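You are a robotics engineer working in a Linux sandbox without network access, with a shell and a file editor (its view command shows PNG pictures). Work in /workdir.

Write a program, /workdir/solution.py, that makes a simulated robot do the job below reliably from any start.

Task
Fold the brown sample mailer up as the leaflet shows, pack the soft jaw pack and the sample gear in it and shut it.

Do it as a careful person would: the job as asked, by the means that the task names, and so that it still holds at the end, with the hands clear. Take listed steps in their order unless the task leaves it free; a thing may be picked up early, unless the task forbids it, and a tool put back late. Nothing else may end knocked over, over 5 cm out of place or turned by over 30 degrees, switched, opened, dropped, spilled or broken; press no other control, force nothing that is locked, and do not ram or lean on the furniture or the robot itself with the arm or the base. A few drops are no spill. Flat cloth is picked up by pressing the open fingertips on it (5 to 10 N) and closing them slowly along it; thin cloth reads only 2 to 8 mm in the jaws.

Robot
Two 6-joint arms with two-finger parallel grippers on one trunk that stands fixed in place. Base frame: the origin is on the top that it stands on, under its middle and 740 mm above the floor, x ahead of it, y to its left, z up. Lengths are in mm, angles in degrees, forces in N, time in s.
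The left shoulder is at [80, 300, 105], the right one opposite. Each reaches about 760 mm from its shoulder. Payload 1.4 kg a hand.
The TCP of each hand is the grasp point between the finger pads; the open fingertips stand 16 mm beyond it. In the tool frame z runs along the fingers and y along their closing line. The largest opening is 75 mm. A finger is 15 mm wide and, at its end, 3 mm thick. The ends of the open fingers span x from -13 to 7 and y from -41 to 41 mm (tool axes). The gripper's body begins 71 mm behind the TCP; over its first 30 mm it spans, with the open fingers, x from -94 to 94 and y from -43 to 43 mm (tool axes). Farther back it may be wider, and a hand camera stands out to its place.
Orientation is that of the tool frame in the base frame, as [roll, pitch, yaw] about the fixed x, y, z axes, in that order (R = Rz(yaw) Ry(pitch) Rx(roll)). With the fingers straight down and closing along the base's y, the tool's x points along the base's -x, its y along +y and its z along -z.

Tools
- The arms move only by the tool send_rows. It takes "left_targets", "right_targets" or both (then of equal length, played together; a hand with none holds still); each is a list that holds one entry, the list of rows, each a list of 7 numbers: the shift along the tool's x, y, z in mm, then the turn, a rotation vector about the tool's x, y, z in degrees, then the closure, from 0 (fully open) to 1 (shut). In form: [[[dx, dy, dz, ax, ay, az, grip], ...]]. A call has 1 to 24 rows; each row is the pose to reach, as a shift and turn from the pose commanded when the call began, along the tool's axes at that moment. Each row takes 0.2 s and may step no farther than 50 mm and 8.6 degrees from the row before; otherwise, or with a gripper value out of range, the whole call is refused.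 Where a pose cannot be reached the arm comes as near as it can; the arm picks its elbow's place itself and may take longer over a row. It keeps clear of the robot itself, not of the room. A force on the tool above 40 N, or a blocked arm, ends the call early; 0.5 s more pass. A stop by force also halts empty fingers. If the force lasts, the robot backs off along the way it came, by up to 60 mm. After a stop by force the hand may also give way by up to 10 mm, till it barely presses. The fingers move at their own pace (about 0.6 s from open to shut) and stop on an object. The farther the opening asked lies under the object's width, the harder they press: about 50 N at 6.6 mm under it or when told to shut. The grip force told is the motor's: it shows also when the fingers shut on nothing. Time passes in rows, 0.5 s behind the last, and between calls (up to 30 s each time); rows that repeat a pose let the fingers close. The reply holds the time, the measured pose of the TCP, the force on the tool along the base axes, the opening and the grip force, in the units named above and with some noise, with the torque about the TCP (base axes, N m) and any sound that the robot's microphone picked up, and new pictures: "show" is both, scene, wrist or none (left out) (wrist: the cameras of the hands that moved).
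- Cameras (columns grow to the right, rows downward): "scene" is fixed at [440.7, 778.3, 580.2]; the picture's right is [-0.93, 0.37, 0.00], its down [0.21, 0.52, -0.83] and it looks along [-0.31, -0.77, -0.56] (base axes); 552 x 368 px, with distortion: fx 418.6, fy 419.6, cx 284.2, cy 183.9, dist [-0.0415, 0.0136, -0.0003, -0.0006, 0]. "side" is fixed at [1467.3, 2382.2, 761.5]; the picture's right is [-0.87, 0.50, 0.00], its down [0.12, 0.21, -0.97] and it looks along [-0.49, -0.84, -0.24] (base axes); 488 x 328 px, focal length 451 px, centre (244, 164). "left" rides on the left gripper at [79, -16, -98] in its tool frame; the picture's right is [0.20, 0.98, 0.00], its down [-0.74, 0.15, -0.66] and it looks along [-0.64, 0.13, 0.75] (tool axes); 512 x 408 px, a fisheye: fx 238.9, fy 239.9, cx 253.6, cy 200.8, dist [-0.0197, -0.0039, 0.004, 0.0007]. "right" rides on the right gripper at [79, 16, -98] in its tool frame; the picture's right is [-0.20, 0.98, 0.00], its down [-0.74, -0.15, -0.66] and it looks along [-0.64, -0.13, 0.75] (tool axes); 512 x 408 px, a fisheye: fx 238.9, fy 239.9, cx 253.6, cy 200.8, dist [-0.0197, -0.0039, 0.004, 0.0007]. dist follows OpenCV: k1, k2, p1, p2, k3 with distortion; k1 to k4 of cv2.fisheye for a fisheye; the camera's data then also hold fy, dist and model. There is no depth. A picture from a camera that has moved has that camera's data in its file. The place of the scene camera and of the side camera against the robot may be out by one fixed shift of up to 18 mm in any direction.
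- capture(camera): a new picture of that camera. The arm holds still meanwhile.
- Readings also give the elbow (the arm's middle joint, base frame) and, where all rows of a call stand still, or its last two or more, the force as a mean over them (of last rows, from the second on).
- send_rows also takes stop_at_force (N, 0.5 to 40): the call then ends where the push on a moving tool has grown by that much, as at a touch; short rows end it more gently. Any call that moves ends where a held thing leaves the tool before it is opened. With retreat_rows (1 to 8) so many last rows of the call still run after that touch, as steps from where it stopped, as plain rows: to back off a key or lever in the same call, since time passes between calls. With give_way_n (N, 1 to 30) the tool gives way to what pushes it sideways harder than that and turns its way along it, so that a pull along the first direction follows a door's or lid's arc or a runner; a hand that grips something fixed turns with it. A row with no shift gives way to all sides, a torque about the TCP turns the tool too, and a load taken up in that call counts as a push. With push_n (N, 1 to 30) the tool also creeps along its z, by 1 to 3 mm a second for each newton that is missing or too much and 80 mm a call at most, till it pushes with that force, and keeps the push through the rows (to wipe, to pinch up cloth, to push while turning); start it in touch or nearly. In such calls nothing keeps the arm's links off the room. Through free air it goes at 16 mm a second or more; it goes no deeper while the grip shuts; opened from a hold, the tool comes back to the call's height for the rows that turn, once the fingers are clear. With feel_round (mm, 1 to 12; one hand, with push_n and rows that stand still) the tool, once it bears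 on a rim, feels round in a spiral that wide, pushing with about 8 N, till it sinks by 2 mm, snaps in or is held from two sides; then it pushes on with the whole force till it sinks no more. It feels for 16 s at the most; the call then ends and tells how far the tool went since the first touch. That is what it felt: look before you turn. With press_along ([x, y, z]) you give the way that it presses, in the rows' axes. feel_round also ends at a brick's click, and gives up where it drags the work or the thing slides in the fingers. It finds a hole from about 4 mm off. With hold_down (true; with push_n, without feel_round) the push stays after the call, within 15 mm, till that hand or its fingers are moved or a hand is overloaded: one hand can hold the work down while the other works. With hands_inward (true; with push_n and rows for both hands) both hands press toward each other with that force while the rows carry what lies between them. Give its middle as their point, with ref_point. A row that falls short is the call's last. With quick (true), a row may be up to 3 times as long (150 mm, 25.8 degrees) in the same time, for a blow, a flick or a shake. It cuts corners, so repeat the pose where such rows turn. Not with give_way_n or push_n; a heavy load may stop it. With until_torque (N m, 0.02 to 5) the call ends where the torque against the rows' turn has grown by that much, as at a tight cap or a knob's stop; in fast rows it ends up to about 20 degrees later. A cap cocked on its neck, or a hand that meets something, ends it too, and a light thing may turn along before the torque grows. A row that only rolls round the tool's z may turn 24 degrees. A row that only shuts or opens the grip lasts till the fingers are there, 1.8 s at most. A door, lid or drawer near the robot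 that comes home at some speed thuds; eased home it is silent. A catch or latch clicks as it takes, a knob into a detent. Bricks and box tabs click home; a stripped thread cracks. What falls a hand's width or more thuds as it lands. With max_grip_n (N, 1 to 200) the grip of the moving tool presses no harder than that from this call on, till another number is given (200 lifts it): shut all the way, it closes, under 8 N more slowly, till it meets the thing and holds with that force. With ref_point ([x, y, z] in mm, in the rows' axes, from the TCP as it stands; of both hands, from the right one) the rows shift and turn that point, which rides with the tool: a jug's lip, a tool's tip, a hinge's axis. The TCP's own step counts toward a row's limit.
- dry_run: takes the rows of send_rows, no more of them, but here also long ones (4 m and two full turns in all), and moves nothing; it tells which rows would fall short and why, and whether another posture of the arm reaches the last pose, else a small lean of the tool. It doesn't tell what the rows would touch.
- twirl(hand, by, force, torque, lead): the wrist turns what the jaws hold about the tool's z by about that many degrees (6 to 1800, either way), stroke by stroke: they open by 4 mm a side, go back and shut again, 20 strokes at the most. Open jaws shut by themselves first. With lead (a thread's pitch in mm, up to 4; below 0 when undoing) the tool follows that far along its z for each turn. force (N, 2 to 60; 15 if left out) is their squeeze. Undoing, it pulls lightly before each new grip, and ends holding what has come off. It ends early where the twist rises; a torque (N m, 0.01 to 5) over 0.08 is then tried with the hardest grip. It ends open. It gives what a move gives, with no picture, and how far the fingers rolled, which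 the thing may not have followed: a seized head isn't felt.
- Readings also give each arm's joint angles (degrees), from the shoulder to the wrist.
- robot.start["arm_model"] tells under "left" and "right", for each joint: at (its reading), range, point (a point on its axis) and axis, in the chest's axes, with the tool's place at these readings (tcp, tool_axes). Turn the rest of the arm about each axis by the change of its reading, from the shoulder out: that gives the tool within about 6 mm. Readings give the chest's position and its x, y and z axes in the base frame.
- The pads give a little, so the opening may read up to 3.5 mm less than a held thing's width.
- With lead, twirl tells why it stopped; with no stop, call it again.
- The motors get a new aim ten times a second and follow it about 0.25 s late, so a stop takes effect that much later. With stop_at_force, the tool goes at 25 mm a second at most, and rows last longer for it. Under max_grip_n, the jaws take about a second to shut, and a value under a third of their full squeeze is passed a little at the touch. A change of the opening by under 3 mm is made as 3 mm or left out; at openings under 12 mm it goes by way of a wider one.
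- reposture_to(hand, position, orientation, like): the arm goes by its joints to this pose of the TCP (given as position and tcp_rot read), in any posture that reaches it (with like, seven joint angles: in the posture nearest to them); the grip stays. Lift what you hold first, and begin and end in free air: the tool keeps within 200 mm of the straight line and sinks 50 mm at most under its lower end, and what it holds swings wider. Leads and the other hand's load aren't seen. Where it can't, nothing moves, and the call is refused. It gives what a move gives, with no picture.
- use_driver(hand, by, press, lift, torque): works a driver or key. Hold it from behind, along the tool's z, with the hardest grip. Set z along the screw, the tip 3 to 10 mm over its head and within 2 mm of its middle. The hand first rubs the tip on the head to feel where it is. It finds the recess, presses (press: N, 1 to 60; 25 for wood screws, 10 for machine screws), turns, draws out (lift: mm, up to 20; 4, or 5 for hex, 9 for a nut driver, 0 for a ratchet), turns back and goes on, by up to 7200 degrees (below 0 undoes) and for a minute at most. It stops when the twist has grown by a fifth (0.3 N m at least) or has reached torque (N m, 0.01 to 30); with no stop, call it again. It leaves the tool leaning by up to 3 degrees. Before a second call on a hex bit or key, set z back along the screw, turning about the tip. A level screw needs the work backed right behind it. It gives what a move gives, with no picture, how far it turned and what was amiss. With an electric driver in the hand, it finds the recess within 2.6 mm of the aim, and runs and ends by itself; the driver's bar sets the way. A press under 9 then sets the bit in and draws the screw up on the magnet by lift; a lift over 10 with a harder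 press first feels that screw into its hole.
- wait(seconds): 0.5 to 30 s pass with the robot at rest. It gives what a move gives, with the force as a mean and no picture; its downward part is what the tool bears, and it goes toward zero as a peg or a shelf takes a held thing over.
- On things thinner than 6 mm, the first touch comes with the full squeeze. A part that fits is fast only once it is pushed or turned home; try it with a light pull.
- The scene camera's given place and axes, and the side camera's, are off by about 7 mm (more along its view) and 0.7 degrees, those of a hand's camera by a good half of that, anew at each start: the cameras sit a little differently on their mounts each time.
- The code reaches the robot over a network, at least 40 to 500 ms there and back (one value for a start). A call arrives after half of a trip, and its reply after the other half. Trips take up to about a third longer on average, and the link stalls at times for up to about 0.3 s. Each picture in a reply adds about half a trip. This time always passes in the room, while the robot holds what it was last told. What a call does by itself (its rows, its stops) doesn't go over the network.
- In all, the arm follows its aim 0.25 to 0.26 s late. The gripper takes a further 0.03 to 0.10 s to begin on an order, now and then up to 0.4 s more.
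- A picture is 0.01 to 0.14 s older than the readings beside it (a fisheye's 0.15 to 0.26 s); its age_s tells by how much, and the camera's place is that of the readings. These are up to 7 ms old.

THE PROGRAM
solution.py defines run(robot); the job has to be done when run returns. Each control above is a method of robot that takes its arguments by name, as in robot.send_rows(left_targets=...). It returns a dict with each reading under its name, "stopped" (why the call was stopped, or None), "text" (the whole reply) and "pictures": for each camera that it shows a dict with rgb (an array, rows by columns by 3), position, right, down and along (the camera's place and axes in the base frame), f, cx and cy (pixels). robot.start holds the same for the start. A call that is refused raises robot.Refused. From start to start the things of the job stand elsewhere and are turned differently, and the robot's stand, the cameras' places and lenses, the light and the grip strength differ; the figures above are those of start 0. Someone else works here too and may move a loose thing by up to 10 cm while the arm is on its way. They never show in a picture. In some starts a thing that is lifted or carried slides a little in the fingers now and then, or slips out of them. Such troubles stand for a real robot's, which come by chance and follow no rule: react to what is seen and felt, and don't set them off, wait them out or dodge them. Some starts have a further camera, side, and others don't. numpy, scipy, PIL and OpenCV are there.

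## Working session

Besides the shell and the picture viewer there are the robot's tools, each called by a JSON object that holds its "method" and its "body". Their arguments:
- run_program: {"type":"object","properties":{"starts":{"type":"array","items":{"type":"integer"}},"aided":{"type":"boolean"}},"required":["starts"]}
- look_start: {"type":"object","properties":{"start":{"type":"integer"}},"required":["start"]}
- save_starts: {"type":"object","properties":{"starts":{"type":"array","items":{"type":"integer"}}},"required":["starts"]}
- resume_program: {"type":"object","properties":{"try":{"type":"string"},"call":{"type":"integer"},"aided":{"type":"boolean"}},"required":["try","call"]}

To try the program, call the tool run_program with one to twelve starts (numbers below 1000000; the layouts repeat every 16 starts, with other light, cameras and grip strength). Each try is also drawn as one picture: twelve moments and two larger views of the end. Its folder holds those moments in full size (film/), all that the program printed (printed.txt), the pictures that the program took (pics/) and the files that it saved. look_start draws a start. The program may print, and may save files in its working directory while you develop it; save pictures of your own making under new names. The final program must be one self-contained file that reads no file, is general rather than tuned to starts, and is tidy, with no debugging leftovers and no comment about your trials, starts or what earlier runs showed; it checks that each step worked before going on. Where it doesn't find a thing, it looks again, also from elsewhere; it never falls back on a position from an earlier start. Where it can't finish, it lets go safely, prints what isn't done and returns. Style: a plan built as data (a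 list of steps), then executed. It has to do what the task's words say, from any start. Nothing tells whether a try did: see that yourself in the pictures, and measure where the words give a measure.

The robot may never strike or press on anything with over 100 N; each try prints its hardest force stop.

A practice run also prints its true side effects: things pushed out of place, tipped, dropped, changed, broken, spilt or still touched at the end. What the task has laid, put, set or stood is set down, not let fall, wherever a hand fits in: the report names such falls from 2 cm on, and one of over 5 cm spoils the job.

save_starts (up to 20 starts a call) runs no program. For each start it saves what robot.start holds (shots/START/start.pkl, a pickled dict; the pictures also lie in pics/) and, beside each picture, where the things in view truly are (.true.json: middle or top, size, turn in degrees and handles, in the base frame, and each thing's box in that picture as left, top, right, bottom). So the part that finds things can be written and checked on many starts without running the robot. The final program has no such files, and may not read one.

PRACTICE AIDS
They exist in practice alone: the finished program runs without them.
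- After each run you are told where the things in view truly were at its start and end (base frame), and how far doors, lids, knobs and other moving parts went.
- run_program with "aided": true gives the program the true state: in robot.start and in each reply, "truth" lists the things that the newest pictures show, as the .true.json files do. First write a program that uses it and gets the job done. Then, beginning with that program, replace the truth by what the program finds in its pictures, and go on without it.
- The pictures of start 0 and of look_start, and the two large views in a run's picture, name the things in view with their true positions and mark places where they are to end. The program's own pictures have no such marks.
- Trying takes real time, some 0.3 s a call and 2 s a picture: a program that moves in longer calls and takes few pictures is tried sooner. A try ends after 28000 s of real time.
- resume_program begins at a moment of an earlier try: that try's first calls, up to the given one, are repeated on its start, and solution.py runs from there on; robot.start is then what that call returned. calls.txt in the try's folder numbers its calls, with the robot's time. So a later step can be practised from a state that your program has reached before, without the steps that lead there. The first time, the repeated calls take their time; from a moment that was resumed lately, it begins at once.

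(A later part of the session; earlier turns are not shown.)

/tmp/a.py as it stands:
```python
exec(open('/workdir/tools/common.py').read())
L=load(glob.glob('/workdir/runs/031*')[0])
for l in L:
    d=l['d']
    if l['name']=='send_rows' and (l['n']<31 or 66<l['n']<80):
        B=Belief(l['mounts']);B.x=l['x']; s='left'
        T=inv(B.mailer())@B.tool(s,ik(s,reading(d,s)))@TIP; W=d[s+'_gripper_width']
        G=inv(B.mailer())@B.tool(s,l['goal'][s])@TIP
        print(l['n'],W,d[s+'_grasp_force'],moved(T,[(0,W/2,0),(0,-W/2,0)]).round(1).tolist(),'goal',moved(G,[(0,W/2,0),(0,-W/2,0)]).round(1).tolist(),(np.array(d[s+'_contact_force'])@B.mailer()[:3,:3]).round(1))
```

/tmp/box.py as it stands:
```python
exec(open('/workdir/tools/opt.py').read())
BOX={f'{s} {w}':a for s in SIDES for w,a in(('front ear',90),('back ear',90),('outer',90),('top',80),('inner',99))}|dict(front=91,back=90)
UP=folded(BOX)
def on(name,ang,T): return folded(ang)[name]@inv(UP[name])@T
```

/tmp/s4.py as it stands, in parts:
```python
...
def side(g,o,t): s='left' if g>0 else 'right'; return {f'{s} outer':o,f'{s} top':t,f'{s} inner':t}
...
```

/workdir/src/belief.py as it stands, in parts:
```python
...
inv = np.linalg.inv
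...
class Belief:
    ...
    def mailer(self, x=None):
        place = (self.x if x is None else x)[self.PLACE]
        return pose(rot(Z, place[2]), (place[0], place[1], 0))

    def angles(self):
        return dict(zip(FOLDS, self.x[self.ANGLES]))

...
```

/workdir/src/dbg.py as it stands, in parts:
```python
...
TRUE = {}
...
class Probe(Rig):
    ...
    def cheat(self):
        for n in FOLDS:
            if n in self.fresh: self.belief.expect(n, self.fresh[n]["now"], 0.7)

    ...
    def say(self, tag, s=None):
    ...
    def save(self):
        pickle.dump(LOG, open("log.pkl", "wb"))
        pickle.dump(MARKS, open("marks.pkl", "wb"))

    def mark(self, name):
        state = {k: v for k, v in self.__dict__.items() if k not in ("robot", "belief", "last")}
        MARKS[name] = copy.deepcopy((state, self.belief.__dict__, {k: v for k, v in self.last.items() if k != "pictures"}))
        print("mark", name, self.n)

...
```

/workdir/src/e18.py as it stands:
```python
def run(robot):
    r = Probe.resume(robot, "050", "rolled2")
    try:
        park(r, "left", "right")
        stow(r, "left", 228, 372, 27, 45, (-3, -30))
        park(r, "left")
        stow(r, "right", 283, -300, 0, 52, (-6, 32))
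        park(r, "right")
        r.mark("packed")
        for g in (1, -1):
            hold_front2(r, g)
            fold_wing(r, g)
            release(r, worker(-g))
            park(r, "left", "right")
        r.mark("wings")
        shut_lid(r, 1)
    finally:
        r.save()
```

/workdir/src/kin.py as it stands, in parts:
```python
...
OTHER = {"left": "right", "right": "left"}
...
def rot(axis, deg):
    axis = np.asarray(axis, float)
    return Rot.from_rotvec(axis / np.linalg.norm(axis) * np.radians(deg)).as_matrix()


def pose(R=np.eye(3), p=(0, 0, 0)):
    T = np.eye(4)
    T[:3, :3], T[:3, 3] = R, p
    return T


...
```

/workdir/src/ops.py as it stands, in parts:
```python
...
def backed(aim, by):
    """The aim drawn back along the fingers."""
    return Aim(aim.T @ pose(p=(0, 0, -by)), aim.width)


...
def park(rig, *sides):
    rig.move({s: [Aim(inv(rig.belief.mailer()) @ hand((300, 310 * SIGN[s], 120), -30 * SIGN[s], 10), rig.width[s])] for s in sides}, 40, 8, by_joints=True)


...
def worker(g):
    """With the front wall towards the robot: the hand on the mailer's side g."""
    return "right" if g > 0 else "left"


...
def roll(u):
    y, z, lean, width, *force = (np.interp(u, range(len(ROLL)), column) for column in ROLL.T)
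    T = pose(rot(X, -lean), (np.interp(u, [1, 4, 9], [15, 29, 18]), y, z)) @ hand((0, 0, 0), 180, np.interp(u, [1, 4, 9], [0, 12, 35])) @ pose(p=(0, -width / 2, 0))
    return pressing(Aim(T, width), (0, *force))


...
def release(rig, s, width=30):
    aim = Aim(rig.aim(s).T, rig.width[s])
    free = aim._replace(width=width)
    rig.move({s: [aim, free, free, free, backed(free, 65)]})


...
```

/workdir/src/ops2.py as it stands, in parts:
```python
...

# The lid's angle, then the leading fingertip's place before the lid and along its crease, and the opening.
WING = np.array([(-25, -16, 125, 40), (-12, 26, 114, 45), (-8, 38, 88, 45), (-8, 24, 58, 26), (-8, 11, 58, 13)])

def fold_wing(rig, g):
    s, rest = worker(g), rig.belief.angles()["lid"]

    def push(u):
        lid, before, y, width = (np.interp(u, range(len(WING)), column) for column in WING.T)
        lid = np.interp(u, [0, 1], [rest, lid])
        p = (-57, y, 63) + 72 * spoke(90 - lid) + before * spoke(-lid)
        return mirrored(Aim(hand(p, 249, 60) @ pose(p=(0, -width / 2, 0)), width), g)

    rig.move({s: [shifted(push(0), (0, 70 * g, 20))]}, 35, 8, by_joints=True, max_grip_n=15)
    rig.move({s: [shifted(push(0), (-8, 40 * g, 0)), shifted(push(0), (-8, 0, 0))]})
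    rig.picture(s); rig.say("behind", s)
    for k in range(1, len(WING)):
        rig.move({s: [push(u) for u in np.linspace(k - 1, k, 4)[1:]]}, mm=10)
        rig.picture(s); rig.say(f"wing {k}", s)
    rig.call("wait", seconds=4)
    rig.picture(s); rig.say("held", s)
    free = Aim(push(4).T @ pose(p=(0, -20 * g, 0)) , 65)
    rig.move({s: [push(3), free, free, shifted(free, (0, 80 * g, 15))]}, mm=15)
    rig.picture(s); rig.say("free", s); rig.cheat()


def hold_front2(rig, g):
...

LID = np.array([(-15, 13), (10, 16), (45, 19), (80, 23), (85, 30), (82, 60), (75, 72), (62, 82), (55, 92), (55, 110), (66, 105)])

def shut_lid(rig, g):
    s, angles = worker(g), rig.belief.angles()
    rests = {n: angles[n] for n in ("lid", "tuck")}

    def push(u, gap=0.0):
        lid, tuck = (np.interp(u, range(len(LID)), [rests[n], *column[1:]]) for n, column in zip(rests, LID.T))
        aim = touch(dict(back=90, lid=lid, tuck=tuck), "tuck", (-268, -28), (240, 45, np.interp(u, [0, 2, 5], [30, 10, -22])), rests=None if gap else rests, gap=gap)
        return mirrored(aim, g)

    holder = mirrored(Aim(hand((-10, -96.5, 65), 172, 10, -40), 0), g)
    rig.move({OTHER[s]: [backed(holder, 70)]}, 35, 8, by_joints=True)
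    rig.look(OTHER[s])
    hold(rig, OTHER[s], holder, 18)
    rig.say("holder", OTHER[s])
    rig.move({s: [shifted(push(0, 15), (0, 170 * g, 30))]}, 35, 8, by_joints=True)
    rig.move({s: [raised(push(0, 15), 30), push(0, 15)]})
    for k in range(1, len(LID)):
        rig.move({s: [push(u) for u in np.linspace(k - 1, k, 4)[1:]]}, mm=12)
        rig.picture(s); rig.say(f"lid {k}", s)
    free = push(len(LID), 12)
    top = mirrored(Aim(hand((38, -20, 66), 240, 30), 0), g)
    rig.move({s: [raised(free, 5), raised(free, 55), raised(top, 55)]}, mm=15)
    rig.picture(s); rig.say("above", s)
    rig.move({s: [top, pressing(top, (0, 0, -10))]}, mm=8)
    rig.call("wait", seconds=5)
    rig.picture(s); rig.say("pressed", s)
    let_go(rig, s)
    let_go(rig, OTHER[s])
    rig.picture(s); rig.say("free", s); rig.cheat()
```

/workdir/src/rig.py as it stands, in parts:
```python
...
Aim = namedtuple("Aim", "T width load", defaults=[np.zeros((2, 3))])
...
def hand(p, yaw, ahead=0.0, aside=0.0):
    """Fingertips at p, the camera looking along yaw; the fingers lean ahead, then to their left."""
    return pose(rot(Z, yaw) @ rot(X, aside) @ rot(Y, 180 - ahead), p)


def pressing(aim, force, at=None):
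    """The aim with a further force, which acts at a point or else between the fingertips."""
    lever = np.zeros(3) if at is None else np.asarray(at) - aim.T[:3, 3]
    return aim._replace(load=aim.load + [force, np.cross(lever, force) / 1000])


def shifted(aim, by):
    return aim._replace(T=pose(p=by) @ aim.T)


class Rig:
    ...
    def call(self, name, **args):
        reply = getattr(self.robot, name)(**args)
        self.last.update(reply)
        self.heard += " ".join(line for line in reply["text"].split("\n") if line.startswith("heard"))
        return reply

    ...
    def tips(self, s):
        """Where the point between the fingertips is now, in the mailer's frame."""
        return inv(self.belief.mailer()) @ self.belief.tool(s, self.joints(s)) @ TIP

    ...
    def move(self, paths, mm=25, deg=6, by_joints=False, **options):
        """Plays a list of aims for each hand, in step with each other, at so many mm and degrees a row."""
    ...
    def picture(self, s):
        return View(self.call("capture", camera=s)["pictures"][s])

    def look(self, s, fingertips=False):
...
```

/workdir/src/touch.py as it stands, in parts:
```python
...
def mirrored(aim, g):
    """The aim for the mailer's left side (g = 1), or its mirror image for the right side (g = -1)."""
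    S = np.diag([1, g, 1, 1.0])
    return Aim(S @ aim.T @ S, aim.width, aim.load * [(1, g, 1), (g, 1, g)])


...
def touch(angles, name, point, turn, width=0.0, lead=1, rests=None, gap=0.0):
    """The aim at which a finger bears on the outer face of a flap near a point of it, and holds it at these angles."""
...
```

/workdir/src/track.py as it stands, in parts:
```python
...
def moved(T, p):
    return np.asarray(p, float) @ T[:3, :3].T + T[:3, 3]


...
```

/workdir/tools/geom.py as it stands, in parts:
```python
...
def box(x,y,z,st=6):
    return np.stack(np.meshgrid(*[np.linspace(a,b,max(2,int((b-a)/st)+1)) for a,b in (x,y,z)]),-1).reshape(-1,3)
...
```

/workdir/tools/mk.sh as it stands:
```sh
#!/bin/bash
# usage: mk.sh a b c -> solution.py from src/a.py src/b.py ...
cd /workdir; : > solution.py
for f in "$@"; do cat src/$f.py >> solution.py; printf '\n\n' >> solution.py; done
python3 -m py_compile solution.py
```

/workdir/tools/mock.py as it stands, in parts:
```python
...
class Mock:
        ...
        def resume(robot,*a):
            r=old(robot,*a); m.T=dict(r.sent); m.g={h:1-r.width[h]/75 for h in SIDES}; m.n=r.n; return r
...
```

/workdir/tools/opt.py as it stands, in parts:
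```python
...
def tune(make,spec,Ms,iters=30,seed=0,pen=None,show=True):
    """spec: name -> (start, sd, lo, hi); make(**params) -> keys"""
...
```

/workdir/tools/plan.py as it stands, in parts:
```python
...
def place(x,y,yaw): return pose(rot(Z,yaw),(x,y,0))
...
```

```bash
cd /workdir; cat > /tmp/o12.py <<'E'
exec(open('/tmp/box.py').read()); exec(open('/workdir/src/touch.py').read())
Ms=[place(280,0,180)]
ang=dict(BOX,lid=-20,tuck=13)
for a in (0,12,28):
  def make(ah,yw,x,y):
    return [({'left':Aim(hand((x,y,z),90+yw,ah),w)},ang,()) for z,w in((9,53),(85,45))]
  tune(make,dict(ah=(a,1,a,a),yw=(0,1,0,0),x=(-4,4,-8,8),y=(-35,5,-38,-28)),Ms,8)
  def make(ah,yw,x,y):
    return [({'right':Aim(hand((x,y,z),270+yw,ah),w)},ang,()) for z,w in((9,60),(85,52))]
  tune(make,dict(ah=(a,1,a,a),yw=(0,20,-90,60),x=(-4,4,-15,15),y=(45,5,40,50)),Ms,15)
E
OMP_NUM_THREADS=1 python3 /tmp/o12.py; sed -n 1,27p tools/geom.py
```

```text
12 {'ah': 0, 'yw': 0, 'x': 0, 'y': -34}
    l:fing/front=12 l:motor/card=14 l:q4=43 l:floor=84 [  0. -34.   9.]
    l:q4=19 l:motor/card=36 l:fing/lid=55 l:self=118 [  0. -34.  85.]
6 {'ah': 0, 'yw': 0, 'x': -1, 'y': 46}
    r:fing/back=6 r:motor/card=11 r:q4=45 r:floor=84 [-1. 46.  9.]
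    r:q4=20 r:motor/card=32 r:fing/tuck=50 r:self=120 [-1. 46. 85.]
10 {'ah': 12, 'yw': 0, 'x': 0, 'y': -34}
    l:fing/front=10 l:motor/card=12 l:q4=62 l:floor=81 [  0. -34.   9.]
    l:q4=37 l:plate/card=44 l:fing/lid=53 l:self=124 [  0. -34.  85.]
5 {'ah': 12, 'yw': 3, 'x': 0, 'y': 45}
    r:fing/back=5 r:motor/card=11 r:q4=62 r:floor=81 [ 0. 45.  9.]
    r:q4=37 r:plate/card=43 r:fing/lid=45 r:self=124 [ 0. 45. 85.]
8 {'ah': 28, 'yw': 0, 'x': 0, 'y': -38}
    l:fing/front=8 l:motor/card=9 l:q3=58 l:floor=61 [  0. -38.   9.]
    l:plate/card=41 l:fing/right wing=48 l:q4=59 l:self=123 [  0. -38.  85.]
4 {'ah': 28, 'yw': -10, 'x': -5, 'y': 42}
    r:fing/front=4 r:plate/card=10 r:q3=55 r:floor=61 [-5. 42.  9.]
    r:plate/card=40 r:fing/lid=44 r:q4=64 r:self=126 [-5. 42. 85.]
from scipy.spatial import cKDTree
def box(x,y,z,st=6):
    return np.stack(np.meshgrid(*[np.linspace(a,b,max(2,int((b-a)/st)+1)) for a,b in (x,y,z)]),-1).reshape(-1,3)
def shell(x,y,z,st=6):
    g=box(x,y,z,st);lo,hi=g.min(0),g.max(0);return g[((g==lo)|(g==hi)).any(1)]
def cyl(a,b,r,st=8):
    a,b=np.array(a,float),np.array(b,float);u=(b-a)/np.linalg.norm(b-a);v=np.cross(u,[.3,.5,.8]);v/=np.linalg.norm(v);w=np.cross(u,v)
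    return np.array([a+(b-a)*t+rr*(np.cos(p)*v+np.sin(p)*w) for t in np.linspace(0,1,int(np.linalg.norm(b-a)/st)+2) for rr in ((r,r*.66,r*.33) if t in(0,1) else (r,)) for p in np.linspace(0,6.28,20)])
_F=np.array([(x,y,z) for z in np.linspace(-62,16,20) for x in np.linspace(np.interp(z,[-50,-40,-20,0,16],[-92,-62,-35,-17,-4]),7,12) for y in np.array([0,.5,1])*np.interp(z,[-50,-40,-20,0,16],[24,21,12,6,2.5])])
_P=dict(plate=shell((-94,7),(-45,45),(-86,-62)),cyl=cyl((-44,0,-86),(-44,0,-195),29),cam=shell((72,96),(-12,12),(-120,-96)),motor=cyl((-30,0,74),(-100,0,74),32),pitch=cyl((0,-35,0),(0,35,0),32),fore=cyl((-60,0,40),(-60,0,245),28,14),upper=cyl((0,0,0),(0,0,264),35,14))
tr=lambda F,p:p@F[:3,:3].T+F[:3,3]
def parts(s,T,g):
    q=ik(s,T);_,P=fk(s,q,True)
    o=37.5*(1-g)
    c=np.array([84,-16*SIGN[s],-108])
    return dict(fp=tr(T,_F+(0,o,0)),fm=tr(T,(_F+(0,o,0))*(1,-1,1)),plate=tr(T,_P['plate']),cyl=tr(T,_P['cyl']),cam=tr(T,np.r_[_P['cam']+(0,c[1],0),np.linspace((-15,0,-120),c,14)]),
      motor=tr(P[2],_P['motor']),pitch=tr(P[2],_P['pitch']),fore=tr(P[1],_P['fore']),upper=tr(P[0],_P['upper']))
def cloud(p):
    return np.vstack(list(p.values())),np.concatenate([[k]*len(v) for k,v in p.items()])
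def gap(a,b):
    (A,na),(B,nb)=cloud(a),cloud(b)
    d,i=cKDTree(A).query(B,distance_upper_bound=80);j=d.argmin()
    return (d[j],na[i[j]],nb[j]) if np.isfinite(d[j]) else (80,'','')
def pole(a):
    A,n=cloud(a);d=np.hypot(A[:,0],A[:,1])-np.where(A[:,2]<80,46,20);return d.min(),n[d.argmin()]
def floor(a):
    d={k:v[:,2].min() for k,v in a.items() if k not in('fp','fm')};k=min(d,key=d.get);return d[k],k
```

```bash
cd /workdir; cat >> src/ops2.py <<'E'


def shift_item(rig, s, a, b, ahead=0):
    def over(at, z, width):
        return Aim(inv(rig.belief.mailer()) @ hand((*at[:2], z), at[2], ahead), width)

    rig.move({s: [over(a, 90, 75)]}, 35, 8, by_joints=True)
    rig.picture(s)
    rig.move({s: [over(a, 30, 75), over(a, 5, 75)]}, 15, max_grip_n=25)
    rig.move({s: [over(a, 5, 0)] * 5 + [over(a, 15, 0)]}, 12)
    rig.move({s: [over(b, 15, 0), over(b, 4, 0)]}, 15)
    rig.move({s: [over(b, 5, 75)] * 3 + [over(b, 90, 75)]})
    rig.picture(s); rig.say("shifted", s)
E
sed -i 's/stow(r, "left", 228, 372, 27, 45, (-3, -30))/shift_item(r, "left", (228, 372, 27), (265, 385, 0)); stow(r, "left", 265, 385, 0, 45, (-3, -30))/' src/e18.py
sed -i 's/shifted(push(0, 15), (0, 170 \* g, 30))\]}, 35, 8/shifted(push(0, 15), (30, 130 * g, -20))]}, 35, 8/' src/ops2.py
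tools/mk.sh kin cam model track belief rig touch dbg ops ops2 e18; OMP_NUM_THREADS=1 python3 tools/mock.py 4
```

```text
mock done 363 calls 138 s
```

{"method": "resume_program", "body": {"try": "050_start4", "call": 251, "aided": true}}

```text
start 4: the program ran to its end; ended at 755 s after 112 calls; force stops 0; side effects: sample box left dust is still touched; picture: runs/051_start4/film.png
truly, at the start (base frame, mm): brown sample mailer middle [217.0, 94.0, 2.0], turned 108.0 degrees; soft jaw pack middle [228.0, 372.0, 10.0], turned 27.0 degrees; brown sample mailer inside top [213.0, 93.0, 3.0], turned 108.0 degrees; sample gear middle [283.0, -300.0, 9.0], turned 20.0 degrees; thumb nut middle [315.0, -388.0, 7.0], turned 90.0 degrees; brown sample mailer right front ear middle [260.0, 235.0, 2.0], turned to -0.0 degrees (shut 90.0, open 0.0); thumb nut middle [250.0, -388.0, 7.0], turned 90.0 degrees; brown sample mailer front wall middle [299.0, 122.0, 2.0], turned to 0.0 degrees (shut 90.0, open 0.0); saddle clamp middle [255.0, -468.0, 8.0], turned 97.0 degrees; brown sample mailer right outer wall middle [176.0, 216.0, 2.0], turned to 0.0 degrees (shut 90.0, open 0.0); brown sample mailer right wall top middle [166.0, 248.0, 2.0], turned to -0.0 degrees (shut 90.0, open 0.0); ribbed hand grip middle [165.0, -379.0, 24.0], turned 90.0 degrees; brown sample mailer left inner wall middle [279.0, -92.0, 2.0], turned to 0.0 degrees (shut 90.0, open 0.0); brown sample mailer right inner wall middle [155.0, 280.0, 2.0], turned to 0.0 degrees (shut 90.0, open 0.0); knob holder middle [165.0, -378.0, 4.0], turned 90.0 degrees; brown sample mailer left wall top middle [269.0, -60.0, 2.0], turned to 0.0 degrees (shut 90.0, open 0.0)
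truly, at the end (base frame, mm): brown sample mailer middle [282.0, 2.0, 2.0], turned -92.0 degrees; soft jaw pack middle [293.0, 33.0, 13.0], turned -2.0 degrees; brown sample mailer inside top [286.0, 2.0, 3.0], turned -92.0 degrees; sample gear middle [297.0, -34.0, 12.0], turned 18.0 degrees; brown sample mailer left lid wing middle [325.0, 93.0, 120.0], turned to 75.8 degrees (shut 90.0, open 0.0); brown sample mailer left wall top middle [286.0, 97.0, 63.0], turned to 84.6 degrees (shut 90.0, open 0.0); brown sample mailer left outer wall middle [286.0, 101.0, 32.0], turned to 89.6 degrees (shut 90.0, open 0.0); brown sample mailer left inner wall middle [285.0, 94.0, 33.0], turned to 94.7 degrees (shut 90.0, open 0.0); brown sample mailer front wall middle [226.0, 4.0, 32.0], turned to 90.0 degrees (shut 90.0, open 0.0); brown sample mailer lid middle [344.0, 0.0, 117.0], turned to -5.7 degrees (shut 90.0, open 0.0); brown sample mailer tuck flap middle [343.0, 0.0, 198.0], turned to 17.6 degrees (shut 90.0, open 0.0); brown sample mailer right wall top middle [279.0, -93.0, 63.0], turned to 84.6 degrees (shut 90.0, open 0.0); brown sample mailer right lid wing middle [321.0, -97.0, 120.0], turned to 61.5 degrees (shut 90.0, open 0.0); brown sample mailer back wall middle [339.0, 0.0, 32.0], turned to 90.2 degrees (shut 90.0, open 0.0); brown sample mailer right front ear middle [248.0, -92.0, 31.0], turned to 89.5 degrees (shut 90.0, open 0.0); brown sample mailer right inner wall middle [279.0, -89.0, 33.0], turned to 94.7 degrees (shut 90.0, open 0.0)
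truly, parts that move: brown sample mailer right front ear turns from 90 (shut) to 0 (open) degrees: -0 at the start, -0 to 90 on the way, 89.5 at the end; brown sample mailer front wall turns from 90 (shut) to 0 (open) degrees: 0 at the start, 0 to 91.3 on the way, 90 at the end; brown sample mailer right outer wall turns from 90 (shut) to 0 (open) degrees: 0 at the start, 0 to 90.4 on the way, 89.6 at the end; brown sample mailer right wall top turns from 90 (shut) to 0 (open) degrees: -0 at the start, -0.9 to 98.7 on the way, 84.6 at the end; brown sample mailer left inner wall turns from 90 (shut) to 0 (open) degrees: 0 at the start, 0 to 99.3 on the way, 94.7 at the end; brown sample mailer right inner wall turns from 90 (shut) to 0 (open) degrees: 0 at the start, 0 to 108.2 on the way, 94.7 at the end; brown sample mailer left wall top turns from 90 (shut) to 0 (open) degrees: 0 at the start, 0 to 84.8 on the way, 84.6 at the end; brown sample mailer left outer wall turns from 90 (shut) to 0 (open) degrees: 89.6 at the start, 89.6 to 90.1 on the way, 89.6 at the end
259 shifted: l(19,-382,92) e(-0,-1,2) w74.8/0 F(-0,-1,-0) 
264 lifted: l(22,-380,28) e(3,1,-2) w44.9/23 F(1,-0,-2) 
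267 above: l(0,-31,84) e(3,-1,-4) w44.9/23 F(1,-3,-2) 
270 down: l(-0,-32,6) e(3,-2,-2) w44.9/23 F(-1,-0,3) M(279, 4, 181, 0)
272 out: l(-3,-31,111) e(0,-1,1) w56.9/0 F(2,-1,-2) tuck=13
278 lifted: r(7,304,29) e(3,-0,-1) w51.4/21 F(-0,2,-2) 
281 above: r(-4,33,85) e(2,1,-3) w51.4/21 F(1,2,-1) 
284 down: r(-5,33,8) e(1,1,-0) w51.4/22 F(0,-0,5) 
286 out: r(-7,33,111) e(-1,1,1) w63.4/0 F(1,2,-1) 
mark packed 287
294 behind: r(-128,132,119) e(1,-0,-3) w39.4/0 F(-1,0,1) 
296 wing 1: r(-74,130,134) e(-6,8,-5) w45.1/0 F(-3,2,-1) back=91 lw=25
298 wing 2: r(-58,104,139) e(-8,8,-1) w45.1/0 F(-2,3,1) M(279, 5, 181, 0) lid=-10 lw=80
300 wing 3: r(-55,66,134) e(0,3,-4) w26.8/0 F(2,3,-0) lid=-32 lw=120
302 wing 4: r(-61,63,133) e(1,2,-2) w14.7/0 F(3,2,-0) back=89 lw=130
304 held: r(-62,62,134) e(1,2,-2) w14.7/0 F(0,2,-0) 
306 free: r(-81,148,153) e(-1,1,2) w64.6/0 F(1,0,-1) M(280, 5, 181, 0) lw=61
315 behind: l(-126,-131,121) e(2,1,-1) w40.5/0 F(0,-0,-0) lid=-24
317 wing 1: l(-73,-130,134) e(-5,-8,-5) w43.4/0 F(-1,-1,-2) M(280, 5, 181, 1) back=91 rw=19
319 wing 2: l(-59,-106,136) e(-8,-10,-3) w46.0/0 F(-2,-3,1) M(281, 4, 180, 0) lid=-4 rw=76
321 wing 3: l(-55,-66,134) e(1,-3,-3) w27.8/0 F(3,-3,-0) back=89 lid=-29 rw=124
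323 wing 4: l(-63,-61,136) e(-1,-1,0) w13.8/0 F(-1,1,2) rw=134
325 held: l(-62,-60,136) e(-0,0,0) w13.8/0 F(1,-0,1) 
327 free: l(-81,-146,153) e(-0,1,2) w64.6/0 F(2,0,-1) rw=63
mark wings 329
333 holder: l(-9,-98,61) e(1,-2,-4) w0.0/17 F(1,-2,18) lid=-20
337 lid 1: r(-28,-29,213) e(-1,-1,3) w0.0/30 F(-3,-2,2) back=91 lid=6 tuck=16
339 lid 2: r(60,-29,162) e(7,-1,-2) w0.0/30 F(0,-0,-0) M(280, 3, 179, 0) lid=2 tuck=18 lt=85 li=95 rt=85 ri=94
341 lid 3: r(98,-23,69) e(7,5,-9) w0.0/31 F(0,-1,0) 
343 lid 4: r(92,-22,52) e(2,6,-8) w0.0/31 F(0,-1,0) 
345 lid 5: r(75,-21,46) e(-5,7,-4) w0.0/30 F(1,1,0) 
347 lid 6: r(68,-23,60) e(-6,5,-0) w0.0/30 F(-0,-0,-2) 
349 lid 7: r(60,-22,83) e(-6,6,-1) w0.0/30 F(0,-1,1) 
351 lid 8: r(52,-22,93) e(-6,6,-2) w0.0/30 F(-0,0,0) 
353 lid 9: r(39,-20,83) e(-8,8,-5) w0.0/30 F(1,-0,0) 
355 lid 10: r(43,-19,65) e(-9,9,-4) w0.0/30 F(0,0,1) 
357 above: r(37,-20,120) e(-1,0,-1) w0.0/29 F(0,-1,0) 
360 pressed: r(47,-2,42) e(9,18,-24) w0.0/30 F(0,-1,3) 
363 free: r(37,-20,118) e(-1,0,2) w0.0/30 F(-0,-0,-1) M(282, 2, 178, 0) lid=-6 rw=76
```

```bash
cd /workdir; cat > /tmp/o13.py <<'E'
exec(open('/tmp/box.py').read()); exec(open('/workdir/src/touch.py').read())
def spoke(deg): return np.array([np.cos(np.radians(deg)), 0, np.sin(np.radians(deg))])
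Ms=[place(280,0,180)]
def make(s,ah,yw,tl,y,hah):
    K=[]
    for L,w,f,yy,wd in((-25,0,-16,125,50),(-12,45,26,114,70),(-10,90,38,88,72),(-15,138,26,60,66),(-10,160,13,58,16)):
        ang=dict(BOX,lid=L,tuck=15,**{'left wing':w,'right wing':95})
        p=(-57,yy,63)+s*spoke(90-L)+f*spoke(-L)
        T=pose(rot(Y,tl),p)@hand((0,0,0),270+yw,ah)@pose(p=(0,-wd/2,0))
        K.append(({'right':Aim(T,wd),'left':Aim(hand((57,-y,37.5),90,hah),3)},ang,('left wing','front','lid')))
    return K
for yw in (0,-8):
  tune(make,dict(s=(70,2,62,74),ah=(60,3,47,75),yw=(yw,8,yw,yw),tl=(-5,5,-12,0),y=(36,8,30,45),hah=(28,5,15,40)),Ms,12,0)
E
OMP_NUM_THREADS=1 python3 /tmp/o13.py
```

```text
5 {'s': 69, 'ah': 71, 'yw': 0, 'tl': -12, 'y': 39, 'hah': 27}
    r:q5=10 l:plate/card=41 l:fing/right inner=47 l:q3=52 [-125.  125.  114.] [ 57. -39.  38.]
    r:q5=10 l:plate/card=27 l:fing/right inner=47 l:q3=52 [-80. 114. 129.] [ 57. -39.  38.]
    r:q5=11 l:plate/card=25 l:fing/right inner=47 r:fing/tuck=51 [-67.  88. 130.] [ 57. -39.  38.]
    r:q5=14 r:fing/tuck=29 l:plate/card=30 r:plate/card=31 [-82.  60. 130.] [ 57. -39.  38.]
    r:fing/tuck=5 r:q5=15 l:plate/card=25 r:plate/card=29 [-64.  58. 132.] [ 57. -39.  38.]
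0 {'s': 65, 'ah': 70, 'yw': -8, 'tl': -12, 'y': 34, 'hah': 25}
    r:q5=15 l:plate/card=41 r:plate/card=54 l:q3=56 [-123.  128.  110.] [ 57. -34.  38.]
    r:q5=16 l:plate/card=27 l:q3=56 l:fing/right inner=58 [-79. 119. 125.] [ 57. -34.  38.]
    r:q5=20 l:plate/card=25 hh=41 r:fing/tuck=52 [-66.  93. 126.] [ 57. -34.  38.]
    r:q5=24 l:plate/card=30 r:fing/tuck=31 r:plate/card=31 [-81.  65. 126.] [ 57. -34.  38.]
    r:fing/tuck=-0 l:plate/card=25 r:q5=26 r:plate/card=26 [-63.  59. 128.] [ 57. -34.  38.]
```

```bash
cd /workdir; python3 - <<'E'
s=open('src/ops2.py').read()
s=s.replace("WING = np.array([(-25, -16, 125, 40), (-12, 26, 114, 45), (-8, 38, 88, 45), (-8, 24, 58, 26), (-8, 11, 58, 13)])","WING = np.array([(-25, -12, 125, 50), (-12, 26, 114, 70), (-10, 40, 88, 72), (-12, 32, 58, 66), (-12, 14, 58, 17)])")
s=s.replace("p = (-57, y, 63) + 72 * spoke(90 - lid) + before * spoke(-lid)\n        return mirrored(Aim(hand(p, 249, 60) @ pose(p=(0, -width / 2, 0)), width), g)",
"p = (-57, y, 63) + 70 * spoke(90 - lid) + before * spoke(-lid)\n        return mirrored(Aim(pose(rot(Y, -10), p) @ hand((0, 0, 0), 264, 62) @ pose(p=(0, -width / 2, 0)), width), g)")
s=s.replace("""    free = Aim(push(4).T @ pose(p=(0, -20 * g, 0)) , 65)
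    rig.move({s: [push(3), free, free, shifted(free, (0, 80 * g, 15))]}, mm=15)
""","""    rig.move({s: [push(3.5), push(3), push(2), shifted(push(2), (0, 50 * g, 10))]}, mm=15)
""")
open('src/ops2.py','w').write(s)
E
cat > src/e19.py <<'E'
def run(robot):
    r = Probe.resume(robot, "051", "packed")
    try:
        for g in (1, -1):
            hold_front2(r, g)
            fold_wing(r, g)
            release(r, worker(-g))
            park(r, "left", "right")
        r.mark("wings")
        shut_lid(r, 1)
    finally:
        r.save()
E
tools/mk.sh kin cam model track belief rig touch dbg ops ops2 e19; OMP_NUM_THREADS=1 python3 tools/mock.py 4
```

```text
mock done 363 calls 92 scall 313 run>fold_wing:1109 T {'l:q4': 7}
```

{"method": "resume_program", "body": {"try": "051_start4", "call": 287, "aided": true}}

```text
start 4: the program ran to its end; ended at 753 s after 76 calls; force stops 0; side effects: none; picture: runs/052_start4/film.png
truly, at the start (base frame, mm): brown sample mailer middle [217.0, 94.0, 2.0], turned 108.0 degrees; soft jaw pack middle [228.0, 372.0, 10.0], turned 27.0 degrees; brown sample mailer inside top [213.0, 93.0, 3.0], turned 108.0 degrees; sample gear middle [283.0, -300.0, 9.0], turned 20.0 degrees; thumb nut middle [315.0, -388.0, 7.0], turned 90.0 degrees; brown sample mailer right front ear middle [260.0, 235.0, 2.0], turned to -0.0 degrees (shut 90.0, open 0.0); thumb nut middle [250.0, -388.0, 7.0], turned 90.0 degrees; brown sample mailer front wall middle [299.0, 122.0, 2.0], turned to 0.0 degrees (shut 90.0, open 0.0); saddle clamp middle [255.0, -468.0, 8.0], turned 97.0 degrees; brown sample mailer right outer wall middle [176.0, 216.0, 2.0], turned to 0.0 degrees (shut 90.0, open 0.0); brown sample mailer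 right wall top middle [166.0, 248.0, 2.0], turned to -0.0 degrees (shut 90.0, open 0.0); ribbed hand grip middle [165.0, -379.0, 24.0], turned 90.0 degrees; brown sample mailer left inner wall middle [279.0, -92.0, 2.0], turned to 0.0 degrees (shut 90.0, open 0.0); brown sample mailer right inner wall middle [155.0, 280.0, 2.0], turned to 0.0 degrees (shut 90.0, open 0.0); knob holder middle [165.0, -378.0, 4.0], turned 90.0 degrees; brown sample mailer left wall top middle [269.0, -60.0, 2.0], turned to 0.0 degrees (shut 90.0, open 0.0)
truly, at the end (base frame, mm): brown sample mailer middle [283.0, -5.0, 2.0], turned -97.0 degrees; soft jaw pack middle [296.0, 27.0, 13.0], turned -6.0 degrees; brown sample mailer inside top [287.0, -5.0, 3.0], turned -97.0 degrees; sample gear middle [294.0, -40.0, 12.0], turned 13.0 degrees; brown sample mailer left wall top middle [295.0, 90.0, 63.0], turned to 79.9 degrees (shut 90.0, open 0.0); brown sample mailer left lid wing middle [357.0, 96.0, 118.0], turned to -1.2 degrees (shut 90.0, open 0.0); brown sample mailer left outer wall middle [295.0, 93.0, 32.0], turned to 89.6 degrees (shut 90.0, open 0.0); brown sample mailer left inner wall middle [294.0, 86.0, 34.0], turned to 99.3 degrees (shut 90.0, open 0.0); brown sample mailer front wall middle [227.0, 3.0, 32.0], turned to 90.1 degrees (shut 90.0, open 0.0); brown sample mailer lid middle [342.0, -12.0, 117.0], turned to -2.7 degrees (shut 90.0, open 0.0); brown sample mailer tuck flap middle [340.0, -12.0, 199.0], turned to 13.7 degrees (shut 90.0, open 0.0); brown sample mailer right wall top middle [270.0, -99.0, 63.0], turned to 80.5 degrees (shut 90.0, open 0.0); brown sample mailer back wall middle [339.0, -12.0, 32.0], turned to 89.6 degrees (shut 90.0, open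 0.0); brown sample mailer right front ear middle [239.0, -95.0, 31.0], turned to 89.5 degrees (shut 90.0, open 0.0); brown sample mailer right inner wall middle [271.0, -95.0, 34.0], turned to 98.7 degrees (shut 90.0, open 0.0); brown sample mailer right outer wall middle [270.0, -102.0, 32.0], turned to 89.6 degrees (shut 90.0, open 0.0)
truly, parts that move: brown sample mailer right front ear turns from 90 (shut) to 0 (open) degrees: -0 at the start, -0 to 89.5 on the way, 89.5 at the end; brown sample mailer front wall turns from 90 (shut) to 0 (open) degrees: 0 at the start, 0 to 91.1 on the way, 90.1 at the end; brown sample mailer right outer wall turns from 90 (shut) to 0 (open) degrees: 0 at the start, 0 to 89.6 on the way, 89.6 at the end; brown sample mailer right wall top turns from 90 (shut) to 0 (open) degrees: -0 at the start, -0 to 80.5 on the way, 80.5 at the end; brown sample mailer left inner wall turns from 90 (shut) to 0 (open) degrees: 0 at the start, 0 to 99.3 on the way, 99.3 at the end; brown sample mailer right inner wall turns from 90 (shut) to 0 (open) degrees: 0 at the start, 0 to 99 on the way, 98.7 at the end; brown sample mailer left wall top turns from 90 (shut) to 0 (open) degrees: 0 at the start, 0 to 79.9 on the way, 79.9 at the end; brown sample mailer right lid wing turns from 90 (shut) to 0 (open) degrees: -0.6 at the start, -0.6 to 14.7 on the way, 2.4 at the end
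294 behind: r(-129,127,116) e(0,-1,-1) w51.4/0 F(-2,0,0) 
296 wing 1: r(-88,123,127) e(-7,6,-4) w70.3/0 F(-3,2,0) back=91 lid=-6 lw=15
298 wing 2: r(-72,95,132) e(-7,3,-1) w70.3/0 F(-4,2,0) M(279, 5, 181, 0) lid=13 lw=7
300 wing 3: r(-77,62,133) e(-4,0,1) w67.2/0 F(-1,1,1) lw=4
302 wing 4: r(-71,59,133) e(-4,0,1) w45.8/0 F(-1,0,1) lid=10
304 held: r(-68,59,134) e(-2,0,1) w18.3/0 F(1,1,-0) lid=6
306 free: r(-67,143,143) e(-2,1,0) w71.8/0 F(2,-2,-1) M(279, 4, 180, 0) lid=3
315 behind: l(-97,-126,129) e(1,2,0) w50.4/0 F(2,-1,-1) M(281, 7, 181, 0) lid=0
317 wing 1: l(-84,-119,129) e(-4,-2,-2) w70.0/0 F(-2,-1,-1) lid=7 rw=5
319 wing 2: l(-72,-94,134) e(-7,-2,1) w70.0/0 F(-3,-1,2) lid=15
321 wing 3: l(-77,-62,134) e(-4,-0,1) w67.0/0 F(-1,-1,1) rw=2
323 wing 4: l(-69,-59,135) e(-3,0,2) w48.6/0 F(1,0,0) lid=12
325 held: l(-68,-58,134) e(-1,1,2) w18.1/0 F(-0,-0,0) lid=8
327 free: l(-69,-140,144) e(-4,2,2) w72.5/0 F(2,0,-0) M(280, 8, 181, 0) lid=11 rw=6
mark wings 329
333 holder: l(8,-136,10) e(18,-40,-55) w0.0/42 F(-1,1,0) lid=2 rw=1
337 lid 1: r(-27,-26,204) e(-0,2,-6) w0.0/43 F(-1,-1,1) M(281, -3, 174, 0) back=90 lid=-3 rw=-1
339 lid 2: r(56,-26,161) e(2,2,-3) w0.0/42 F(-2,-0,1) 
341 lid 3: r(92,-23,71) e(1,5,-7) w0.0/42 F(0,-0,0) 
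343 lid 4: r(88,-23,55) e(-2,5,-5) w0.0/42 F(-0,0,1) 
345 lid 5: r(73,-22,47) e(-7,6,-2) w0.0/42 F(1,-1,1) 
347 lid 6: r(66,-24,63) e(-8,4,3) w0.0/42 F(0,-3,1) 
349 lid 7: r(59,-23,86) e(-7,5,1) w0.0/42 F(0,1,-1) 
351 lid 8: r(50,-22,94) e(-8,6,-1) w0.0/43 F(0,-0,-1) 
353 lid 9: r(37,-21,85) e(-10,7,-3) w0.0/42 F(0,0,0) 
355 lid 10: r(41,-21,68) e(-11,7,-1) w0.0/42 F(-0,-0,-0) 
357 above: r(38,-19,121) e(-0,1,-0) w0.0/42 F(1,2,-1) 
360 pressed: r(47,-2,40) e(9,18,-26) w0.0/42 F(-1,0,3) M(281, -4, 174, 0)
363 free: r(38,-19,117) e(0,1,1) w0.0/43 F(-0,0,-0) M(283, -5, 173, 0)
```

```bash
cd /workdir; python3 - <<'E'
s=open('src/ops2.py').read()
s=s.replace("WING = np.array([(-25, -12, 125, 50), (-12, 26, 114, 70), (-10, 40, 88, 72), (-12, 32, 58, 66), (-12, 14, 58, 17)])",
"WING = np.array([(-25, -14, 126, 50, 244, 0), (-14, 24, 114, 70, 244, 1.5), (-12, 38, 88, 72, 250, 2), (-12, 30, 60, 66, 264, 1), (-12, 14, 58, 17, 264, 0)])")
s=s.replace("lid, before, y, width = (np.interp(u, range(len(WING))","lid, before, y, width, yaw, force = (np.interp(u, range(len(WING))")
s=s.replace("return mirrored(Aim(pose(rot(Y, -10), p) @ hand((0, 0, 0), 264, 62) @ pose(p=(0, -width / 2, 0)), width), g)",
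"return mirrored(pressing(Aim(pose(rot(Y, -8), p) @ hand((0, 0, 0), yaw, 62) @ pose(p=(0, -width / 2, 0)), width), (0.3 * force, -force, 0)), g)")
s=s.replace("hand((-10, -96.5, 65), 172, 10, -40)","hand((-10, -93.5, 65), 172, 10, -40)")
s=s.replace("""        rig.picture(s); rig.say(f"lid {k}", s)
""","""        rig.picture(s); rig.say(f"lid {k}", s)
        if k == 2 and TRUE["lid"]["now"] < 25: return
""")
open('src/ops2.py','w').write(s)
E
tools/mk.sh kin cam model track belief rig touch dbg ops ops2 e19; OMP_NUM_THREADS=1 python3 tools/mock.py 4
```

```text
call 333 shut_lid>hold:793  {'l:plate/card': 7}
Traceback (most recent call last):
  File "/workdir/tools/mock.py", line 59, in <module>
    G['run'](m); print('mock done',m.n,'calls',round(m.t),'s')
    ~~~~~~~~^^^
  File "<string>", line 1190, in run
  File "<string>", line 1155, in shut_lid
KeyError: 'lid'
```

{"method": "resume_program", "body": {"try": "051_start4", "call": 287, "aided": true}}

```text
start 4: the program ran to its end; ended at 715 s after 52 calls; force stops 0; side effects: sample box flap is still touched; picture: runs/053_start4/film.png
truly, at the start (base frame, mm): brown sample mailer middle [217.0, 94.0, 2.0], turned 108.0 degrees; soft jaw pack middle [228.0, 372.0, 10.0], turned 27.0 degrees; brown sample mailer inside top [213.0, 93.0, 3.0], turned 108.0 degrees; sample gear middle [283.0, -300.0, 9.0], turned 20.0 degrees; thumb nut middle [315.0, -388.0, 7.0], turned 90.0 degrees; brown sample mailer right front ear middle [260.0, 235.0, 2.0], turned to -0.0 degrees (shut 90.0, open 0.0); thumb nut middle [250.0, -388.0, 7.0], turned 90.0 degrees; brown sample mailer front wall middle [299.0, 122.0, 2.0], turned to 0.0 degrees (shut 90.0, open 0.0); saddle clamp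 middle [255.0, -468.0, 8.0], turned 97.0 degrees; brown sample mailer right outer wall middle [176.0, 216.0, 2.0], turned to 0.0 degrees (shut 90.0, open 0.0); brown sample mailer right wall top middle [166.0, 248.0, 2.0], turned to -0.0 degrees (shut 90.0, open 0.0); ribbed hand grip middle [165.0, -379.0, 24.0], turned 90.0 degrees; brown sample mailer left inner wall middle [279.0, -92.0, 2.0], turned to 0.0 degrees (shut 90.0, open 0.0); brown sample mailer right inner wall middle [155.0, 280.0, 2.0], turned to 0.0 degrees (shut 90.0, open 0.0); knob holder middle [165.0, -378.0, 4.0], turned 90.0 degrees; brown sample mailer left wall top middle [269.0, -60.0, 2.0], turned to 0.0 degrees (shut 90.0, open 0.0)
truly, at the end (base frame, mm): brown sample mailer middle [241.0, 5.0, 2.0], turned -72.0 degrees; soft jaw pack middle [240.0, 39.0, 13.0], turned 18.0 degrees; brown sample mailer inside top [245.0, 6.0, 3.0], turned -72.0 degrees; sample gear middle [267.0, -23.0, 12.0], turned 39.0 degrees; brown sample mailer tuck flap middle [235.0, 3.0, 183.0], turned to 19.5 degrees (shut 90.0, open 0.0); brown sample mailer left outer wall middle [211.0, 99.0, 32.0], turned to 89.6 degrees (shut 90.0, open 0.0); brown sample mailer left inner wall middle [213.0, 92.0, 34.0], turned to 99.0 degrees (shut 90.0, open 0.0); brown sample mailer lid middle [273.0, 16.0, 113.0], turned to 22.5 degrees (shut 90.0, open 0.0); brown sample mailer left wall top middle [212.0, 95.0, 63.0], turned to 80.3 degrees (shut 90.0, open 0.0); brown sample mailer left lid wing middle [235.0, 117.0, 111.0], turned to 14.0 degrees (shut 90.0, open 0.0); brown sample mailer back wall middle [295.0, 22.0, 32.0], turned to 90.9 degrees (shut 90.0, open 0.0); brown sample mailer right lid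 wing middle [295.0, -88.0, 108.0], turned to 35.1 degrees (shut 90.0, open 0.0); brown sample mailer front wall middle [188.0, -13.0, 32.0], turned to 90.3 degrees (shut 90.0, open 0.0); brown sample mailer right wall top middle [271.0, -85.0, 63.0], turned to 88.3 degrees (shut 90.0, open 0.0); brown sample mailer right inner wall middle [270.0, -82.0, 33.0], turned to 91.0 degrees (shut 90.0, open 0.0); brown sample mailer right outer wall middle [272.0, -89.0, 32.0], turned to 89.6 degrees (shut 90.0, open 0.0)
truly, parts that move: brown sample mailer right front ear turns from 90 (shut) to 0 (open) degrees: -0 at the start, -0 to 89.5 on the way, 89.5 at the end; brown sample mailer front wall turns from 90 (shut) to 0 (open) degrees: 0 at the start, 0 to 90.8 on the way, 90.3 at the end; brown sample mailer right outer wall turns from 90 (shut) to 0 (open) degrees: 0 at the start, 0 to 89.6 on the way, 89.6 at the end; brown sample mailer right wall top turns from 90 (shut) to 0 (open) degrees: -0 at the start, -0 to 88.3 on the way, 88.3 at the end; brown sample mailer left inner wall turns from 90 (shut) to 0 (open) degrees: 0 at the start, 0 to 99.3 on the way, 99 at the end; brown sample mailer right inner wall turns from 90 (shut) to 0 (open) degrees: 0 at the start, 0 to 99 on the way, 91 at the end; brown sample mailer left wall top turns from 90 (shut) to 0 (open) degrees: 0 at the start, 0 to 80.3 on the way, 80.3 at the end; brown sample mailer left lid wing turns from 90 (shut) to 0 (open) degrees: -0.9 at the start, -0.9 to 31.2 on the way, 14 at the end
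294 behind: r(-128,136,115) e(1,-1,-3) w51.4/0 F(-2,0,0) 
296 wing 1: r(-83,132,128) e(-1,3,-4) w70.0/0 F(-3,2,-0) M(279, 5, 181, 0) back=91 lid=-11 lw=32
298 wing 2: r(-65,98,133) e(3,-2,-2) w70.2/0 F(-0,2,-0) lid=-21 lw=92
300 wing 3: r(-72,60,134) e(3,-3,0) w67.2/0 F(-0,-0,-0) lid=-26 lw=49
302 wing 4: r(-66,58,133) e(0,-1,-1) w52.2/0 F(-2,-0,0) lid=-21
304 held: r(-66,59,132) e(0,-0,-1) w16.6/0 F(-1,-1,0) lid=-14 lw=35
306 free: r(-62,144,150) e(5,-6,5) w71.5/0 F(1,-1,0) lid=-21 lw=37
315 behind: l(-124,-136,119) e(1,1,-1) w50.5/0 F(-2,-0,0) M(280, 5, 181, 0)
317 wing 1: l(-83,-131,130) e(-2,-1,-3) w70.0/0 F(-2,-1,1) M(281, 5, 181, 0) rw=31
319 wing 2: l(-73,-100,136) e(-5,1,2) w70.0/0 F(-2,-2,1) M(281, 4, 180, 0) lid=13 rw=20
321 wing 3: l(-77,-61,135) e(-2,2,2) w67.0/0 F(2,-2,-0) rw=18
323 wing 4: l(-71,-60,135) e(-5,-1,1) w49.6/0 F(-2,-1,0) 
325 held: l(-69,-59,134) e(-3,-0,1) w16.1/0 F(-1,-0,0) lid=5
327 free: l(-62,-144,148) e(6,6,3) w72.1/0 F(0,0,-1) M(280, 4, 181, 0) lid=3
mark wings 329
333 holder: l(9,-133,9) e(19,-39,-56) w0.4/0 F(2,-2,-1) lid=-0
337 lid 1: r(-29,-28,210) e(-2,0,-0) w0.0/26 F(-2,-2,2) M(291, 2, 181, 0) lid=11
339 lid 2: r(47,-36,180) e(-7,-8,16) w0.0/25 F(-1,-0,1) M(241, 5, 198, 0) lid=22 tuck=20 lt=88 li=91 lw=35 rw=14
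```

```bash
cd /workdir; cat > /tmp/o14.py <<'E'
exec(open('/tmp/box.py').read()); exec(open('/workdir/src/touch.py').read())
def spoke(deg): return np.array([np.cos(np.radians(deg)), 0, np.sin(np.radians(deg))])
Ms=[place(280,0,180),place(290,0,183)]
def make(L,s,ah,hy,hs,hah):
    K=[]; F=pose(rot(Y,L),(-57,0,63))
    for w,r,wd,yw in((-25,38,50,250),(45,35,70,250),(90,32,70,255),(138,31,66,264),(155,31,17,264)):
      for other in (0,95):
        ang=dict(BOX,lid=L,tuck=3,**{'left wing':max(w,0),'right wing':other})
        T=F@hand((r*np.sin(np.radians(w)),87+r*np.cos(np.radians(w)),s),yw,ah)@pose(p=(0,-wd/2,0))
        K.append(({'right':Aim(T,wd),'left':Aim(F@hand((0,hy,hs),90,hah),3)},ang,('left wing','tuck','lid')))
    return K
tune(make,dict(L=(-10,3,-18,-5),s=(68,2,64,72),ah=(60,3,47,75),hy=(-45,8,-60,-10),hs=(98,2,92,100),hah=(55,5,30,70)),Ms,12,0)
E
OMP_NUM_THREADS=1 python3 /tmp/o14.py
```

```text
21 {'L': -14, 's': 71, 'ah': 65, 'hy': -52, 'hs': 100, 'hah': 50}
    l:plate/card=21 l:fing/right wing=22 l:q4=30 r:q5=32 [-113.  130.  122.] [-81. -52. 160.]
    l:plate/card=21 l:fing/right wing=22 l:q4=30 r:q5=32 [-113.  130.  122.] [-81. -52. 160.]
    l:plate/card=21 l:fing/right wing=22 l:q4=30 r:q5=33 [-82. 124. 130.] [-81. -52. 160.]
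    l:plate/card=21 l:fing/right wing=22 l:q4=30 r:q5=33 [-82. 124. 130.] [-81. -52. 160.]
    l:plate/card=21 l:fing/right wing=22 l:q4=30 r:q5=31 [-76.  96. 131.] [-81. -52. 160.]
    l:plate/card=21 l:fing/right wing=22 l:q4=30 r:q5=31 [-76.  96. 131.] [-81. -52. 160.]
    l:plate/card=21 l:fing/right wing=22 r:q5=24 r:plate/card=29 [-86.  67. 129.] [-81. -52. 160.]
    l:plate/card=21 l:fing/right wing=22 r:q5=24 r:plate/card=29 [-86.  67. 129.] [-81. -52. 160.]
    l:plate/card=21 l:fing/right wing=22 r:plate/card=24 r:q5=25 [-70.  60. 133.] [-81. -52. 160.]
    l:plate/card=21 l:fing/right wing=22 r:plate/card=24 r:q5=25 [-70.  60. 133.] [-81. -52. 160.]
```

```bash
cd /workdir; python3 - <<'E'
s=open('src/ops2.py').read()
a=s.index("# The lid's angle, then the leading"); b=s.index("LID = np.array")
new='''def lid_frame(angle):
    """On the lid's crease, with z along the lid and x towards its inner side."""
    return pose(rot(Y, angle), (-57, 0, 63))


def hold_lid(rig, g):
    """The hand that isn't on side g takes the lid by its top and presses the box down through it."""
    s, rest = worker(-g), rig.belief.angles()["lid"]

    def grasp(lid, width=0, down=0, ahead=0):
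        F = lid_frame(lid)
        return mirrored(pressing(Aim(F @ hand((ahead, -50, 98), 90, 50), width), -down * F[:3, 2]), g)

    around = grasp(rest, 50, ahead=6)
    rig.move({s: [backed(around, 80)]}, 35, 8, by_joints=True)
    rig.look(s)
    rig.move({s: [around]}, max_grip_n=50)
    rig.move({s: [grasp(rest)] * 4 + [grasp(-14), grasp(-14, 0, 6)]})
    rig.picture(s); rig.say("lid held", s)


def fold_wing(rig, g):
    s, F = worker(g), lid_frame(-14)

    def push(angle, width=70, bearing=True, radius=32):
        way = np.roll(spoke(angle), 1)[[0, 1, 2]]
        way = np.array([np.sin(np.radians(angle)), np.cos(np.radians(angle)), 0])
        p = (0, 87, 70) + radius * way
        aim = Aim(F @ hand(p, np.interp(angle, [45, 135], [250, 264]), 63) @ pose(p=(0, -width / 2, 0)), width)
        force = F[:3, :3] @ np.cross(way, Z) * np.interp(angle, [0, 135], [0.3, 3.3]) * bearing
        return mirrored(pressing(aim, force, moved(F, p)), g)

    behind = push(-35, 50, False, 44)
    rig.move({s: [shifted(behind, (0, 70 * g, 20))]}, 35, 8, by_joints=True)
    rig.move({s: [shifted(behind, (0, 40 * g, 0)), behind]})
    rig.picture(s); rig.say("behind", s)
    for part in ((-10, 20, 45), (60, 75, 90), (105, 120, 135)):
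        rig.move({s: [push(a) for a in part]}, mm=10)
        rig.picture(s); rig.say(f"wing {part[-1]}", s)
    rig.move({s: [push(140, 45), push(148, 30, False)] + [push(155, 17, False)] * 2}, mm=10)
    rig.call("wait", seconds=4)
    rig.picture(s); rig.say("held", s)
    free = push(80, 70, False)
    rig.move({s: [push(135, 45, False), push(110, 70, False), free, shifted(free, (0, 50 * g, 10))]}, mm=15)
    rig.picture(s); rig.say("free", s)


'''
s=s[:a]+new+s[b:]
s=s.replace('''if k == 2 and TRUE["lid"]["now"] < 25: return''','''if k == 2 and TRUE.get("lid", {}).get("now", 50) < 25: return''')
s=s.replace('''    rig.say("holder", OTHER[s])
''','''    rig.say("holder", OTHER[s])
    if rig.tips(OTHER[s])[2, 3] < 50: return
''')
open('src/ops2.py','w').write(s)
E
cat > src/e19.py <<'E'
def run(robot):
    r = Probe.resume(robot, "051", "packed")
    try:
        for g in (1, -1):
            hold_lid(r, g)
            fold_wing(r, g)
            release(r, worker(-g), 50)
            r.picture(worker(g)); r.say("released"); r.cheat()
            park(r, "left", "right")
        r.mark("wings")
        shut_lid(r, 1)
    finally:
        r.save()
E
tools/mk.sh kin cam model track belief rig touch dbg ops ops2 e19; OMP_NUM_THREADS=1 python3 tools/mock.py 4
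```

```text
Traceback (most recent call last):
  File "/workdir/tools/mock.py", line 59, in <module>
    G['run'](m); print('mock done',m.n,'calls',round(m.t),'s')
    ~~~~~~~~^^^
  File "<string>", line 1196, in run
  File "<string>", line 1110, in hold_lid
  File "/workdir/tools/mock.py", line 34, in mv
    Q.clear(); w0=dict(self.width); out=move(self,paths,*a,**k); M=self.belief.mailer(); ang={n:round(v) for n,v in self.belief.angles().items()}; W={}
                                        ~~~~^^^^^^^^^^^^^^^^^^^
  File "<string>", line 550, in move
  File "<string>", line 521, in solve
sol.Trouble: the left hand cannot reach [-114. -111.  201.] [ 10.1  43.7  33.4 116.9  36.3 -75.3]
```

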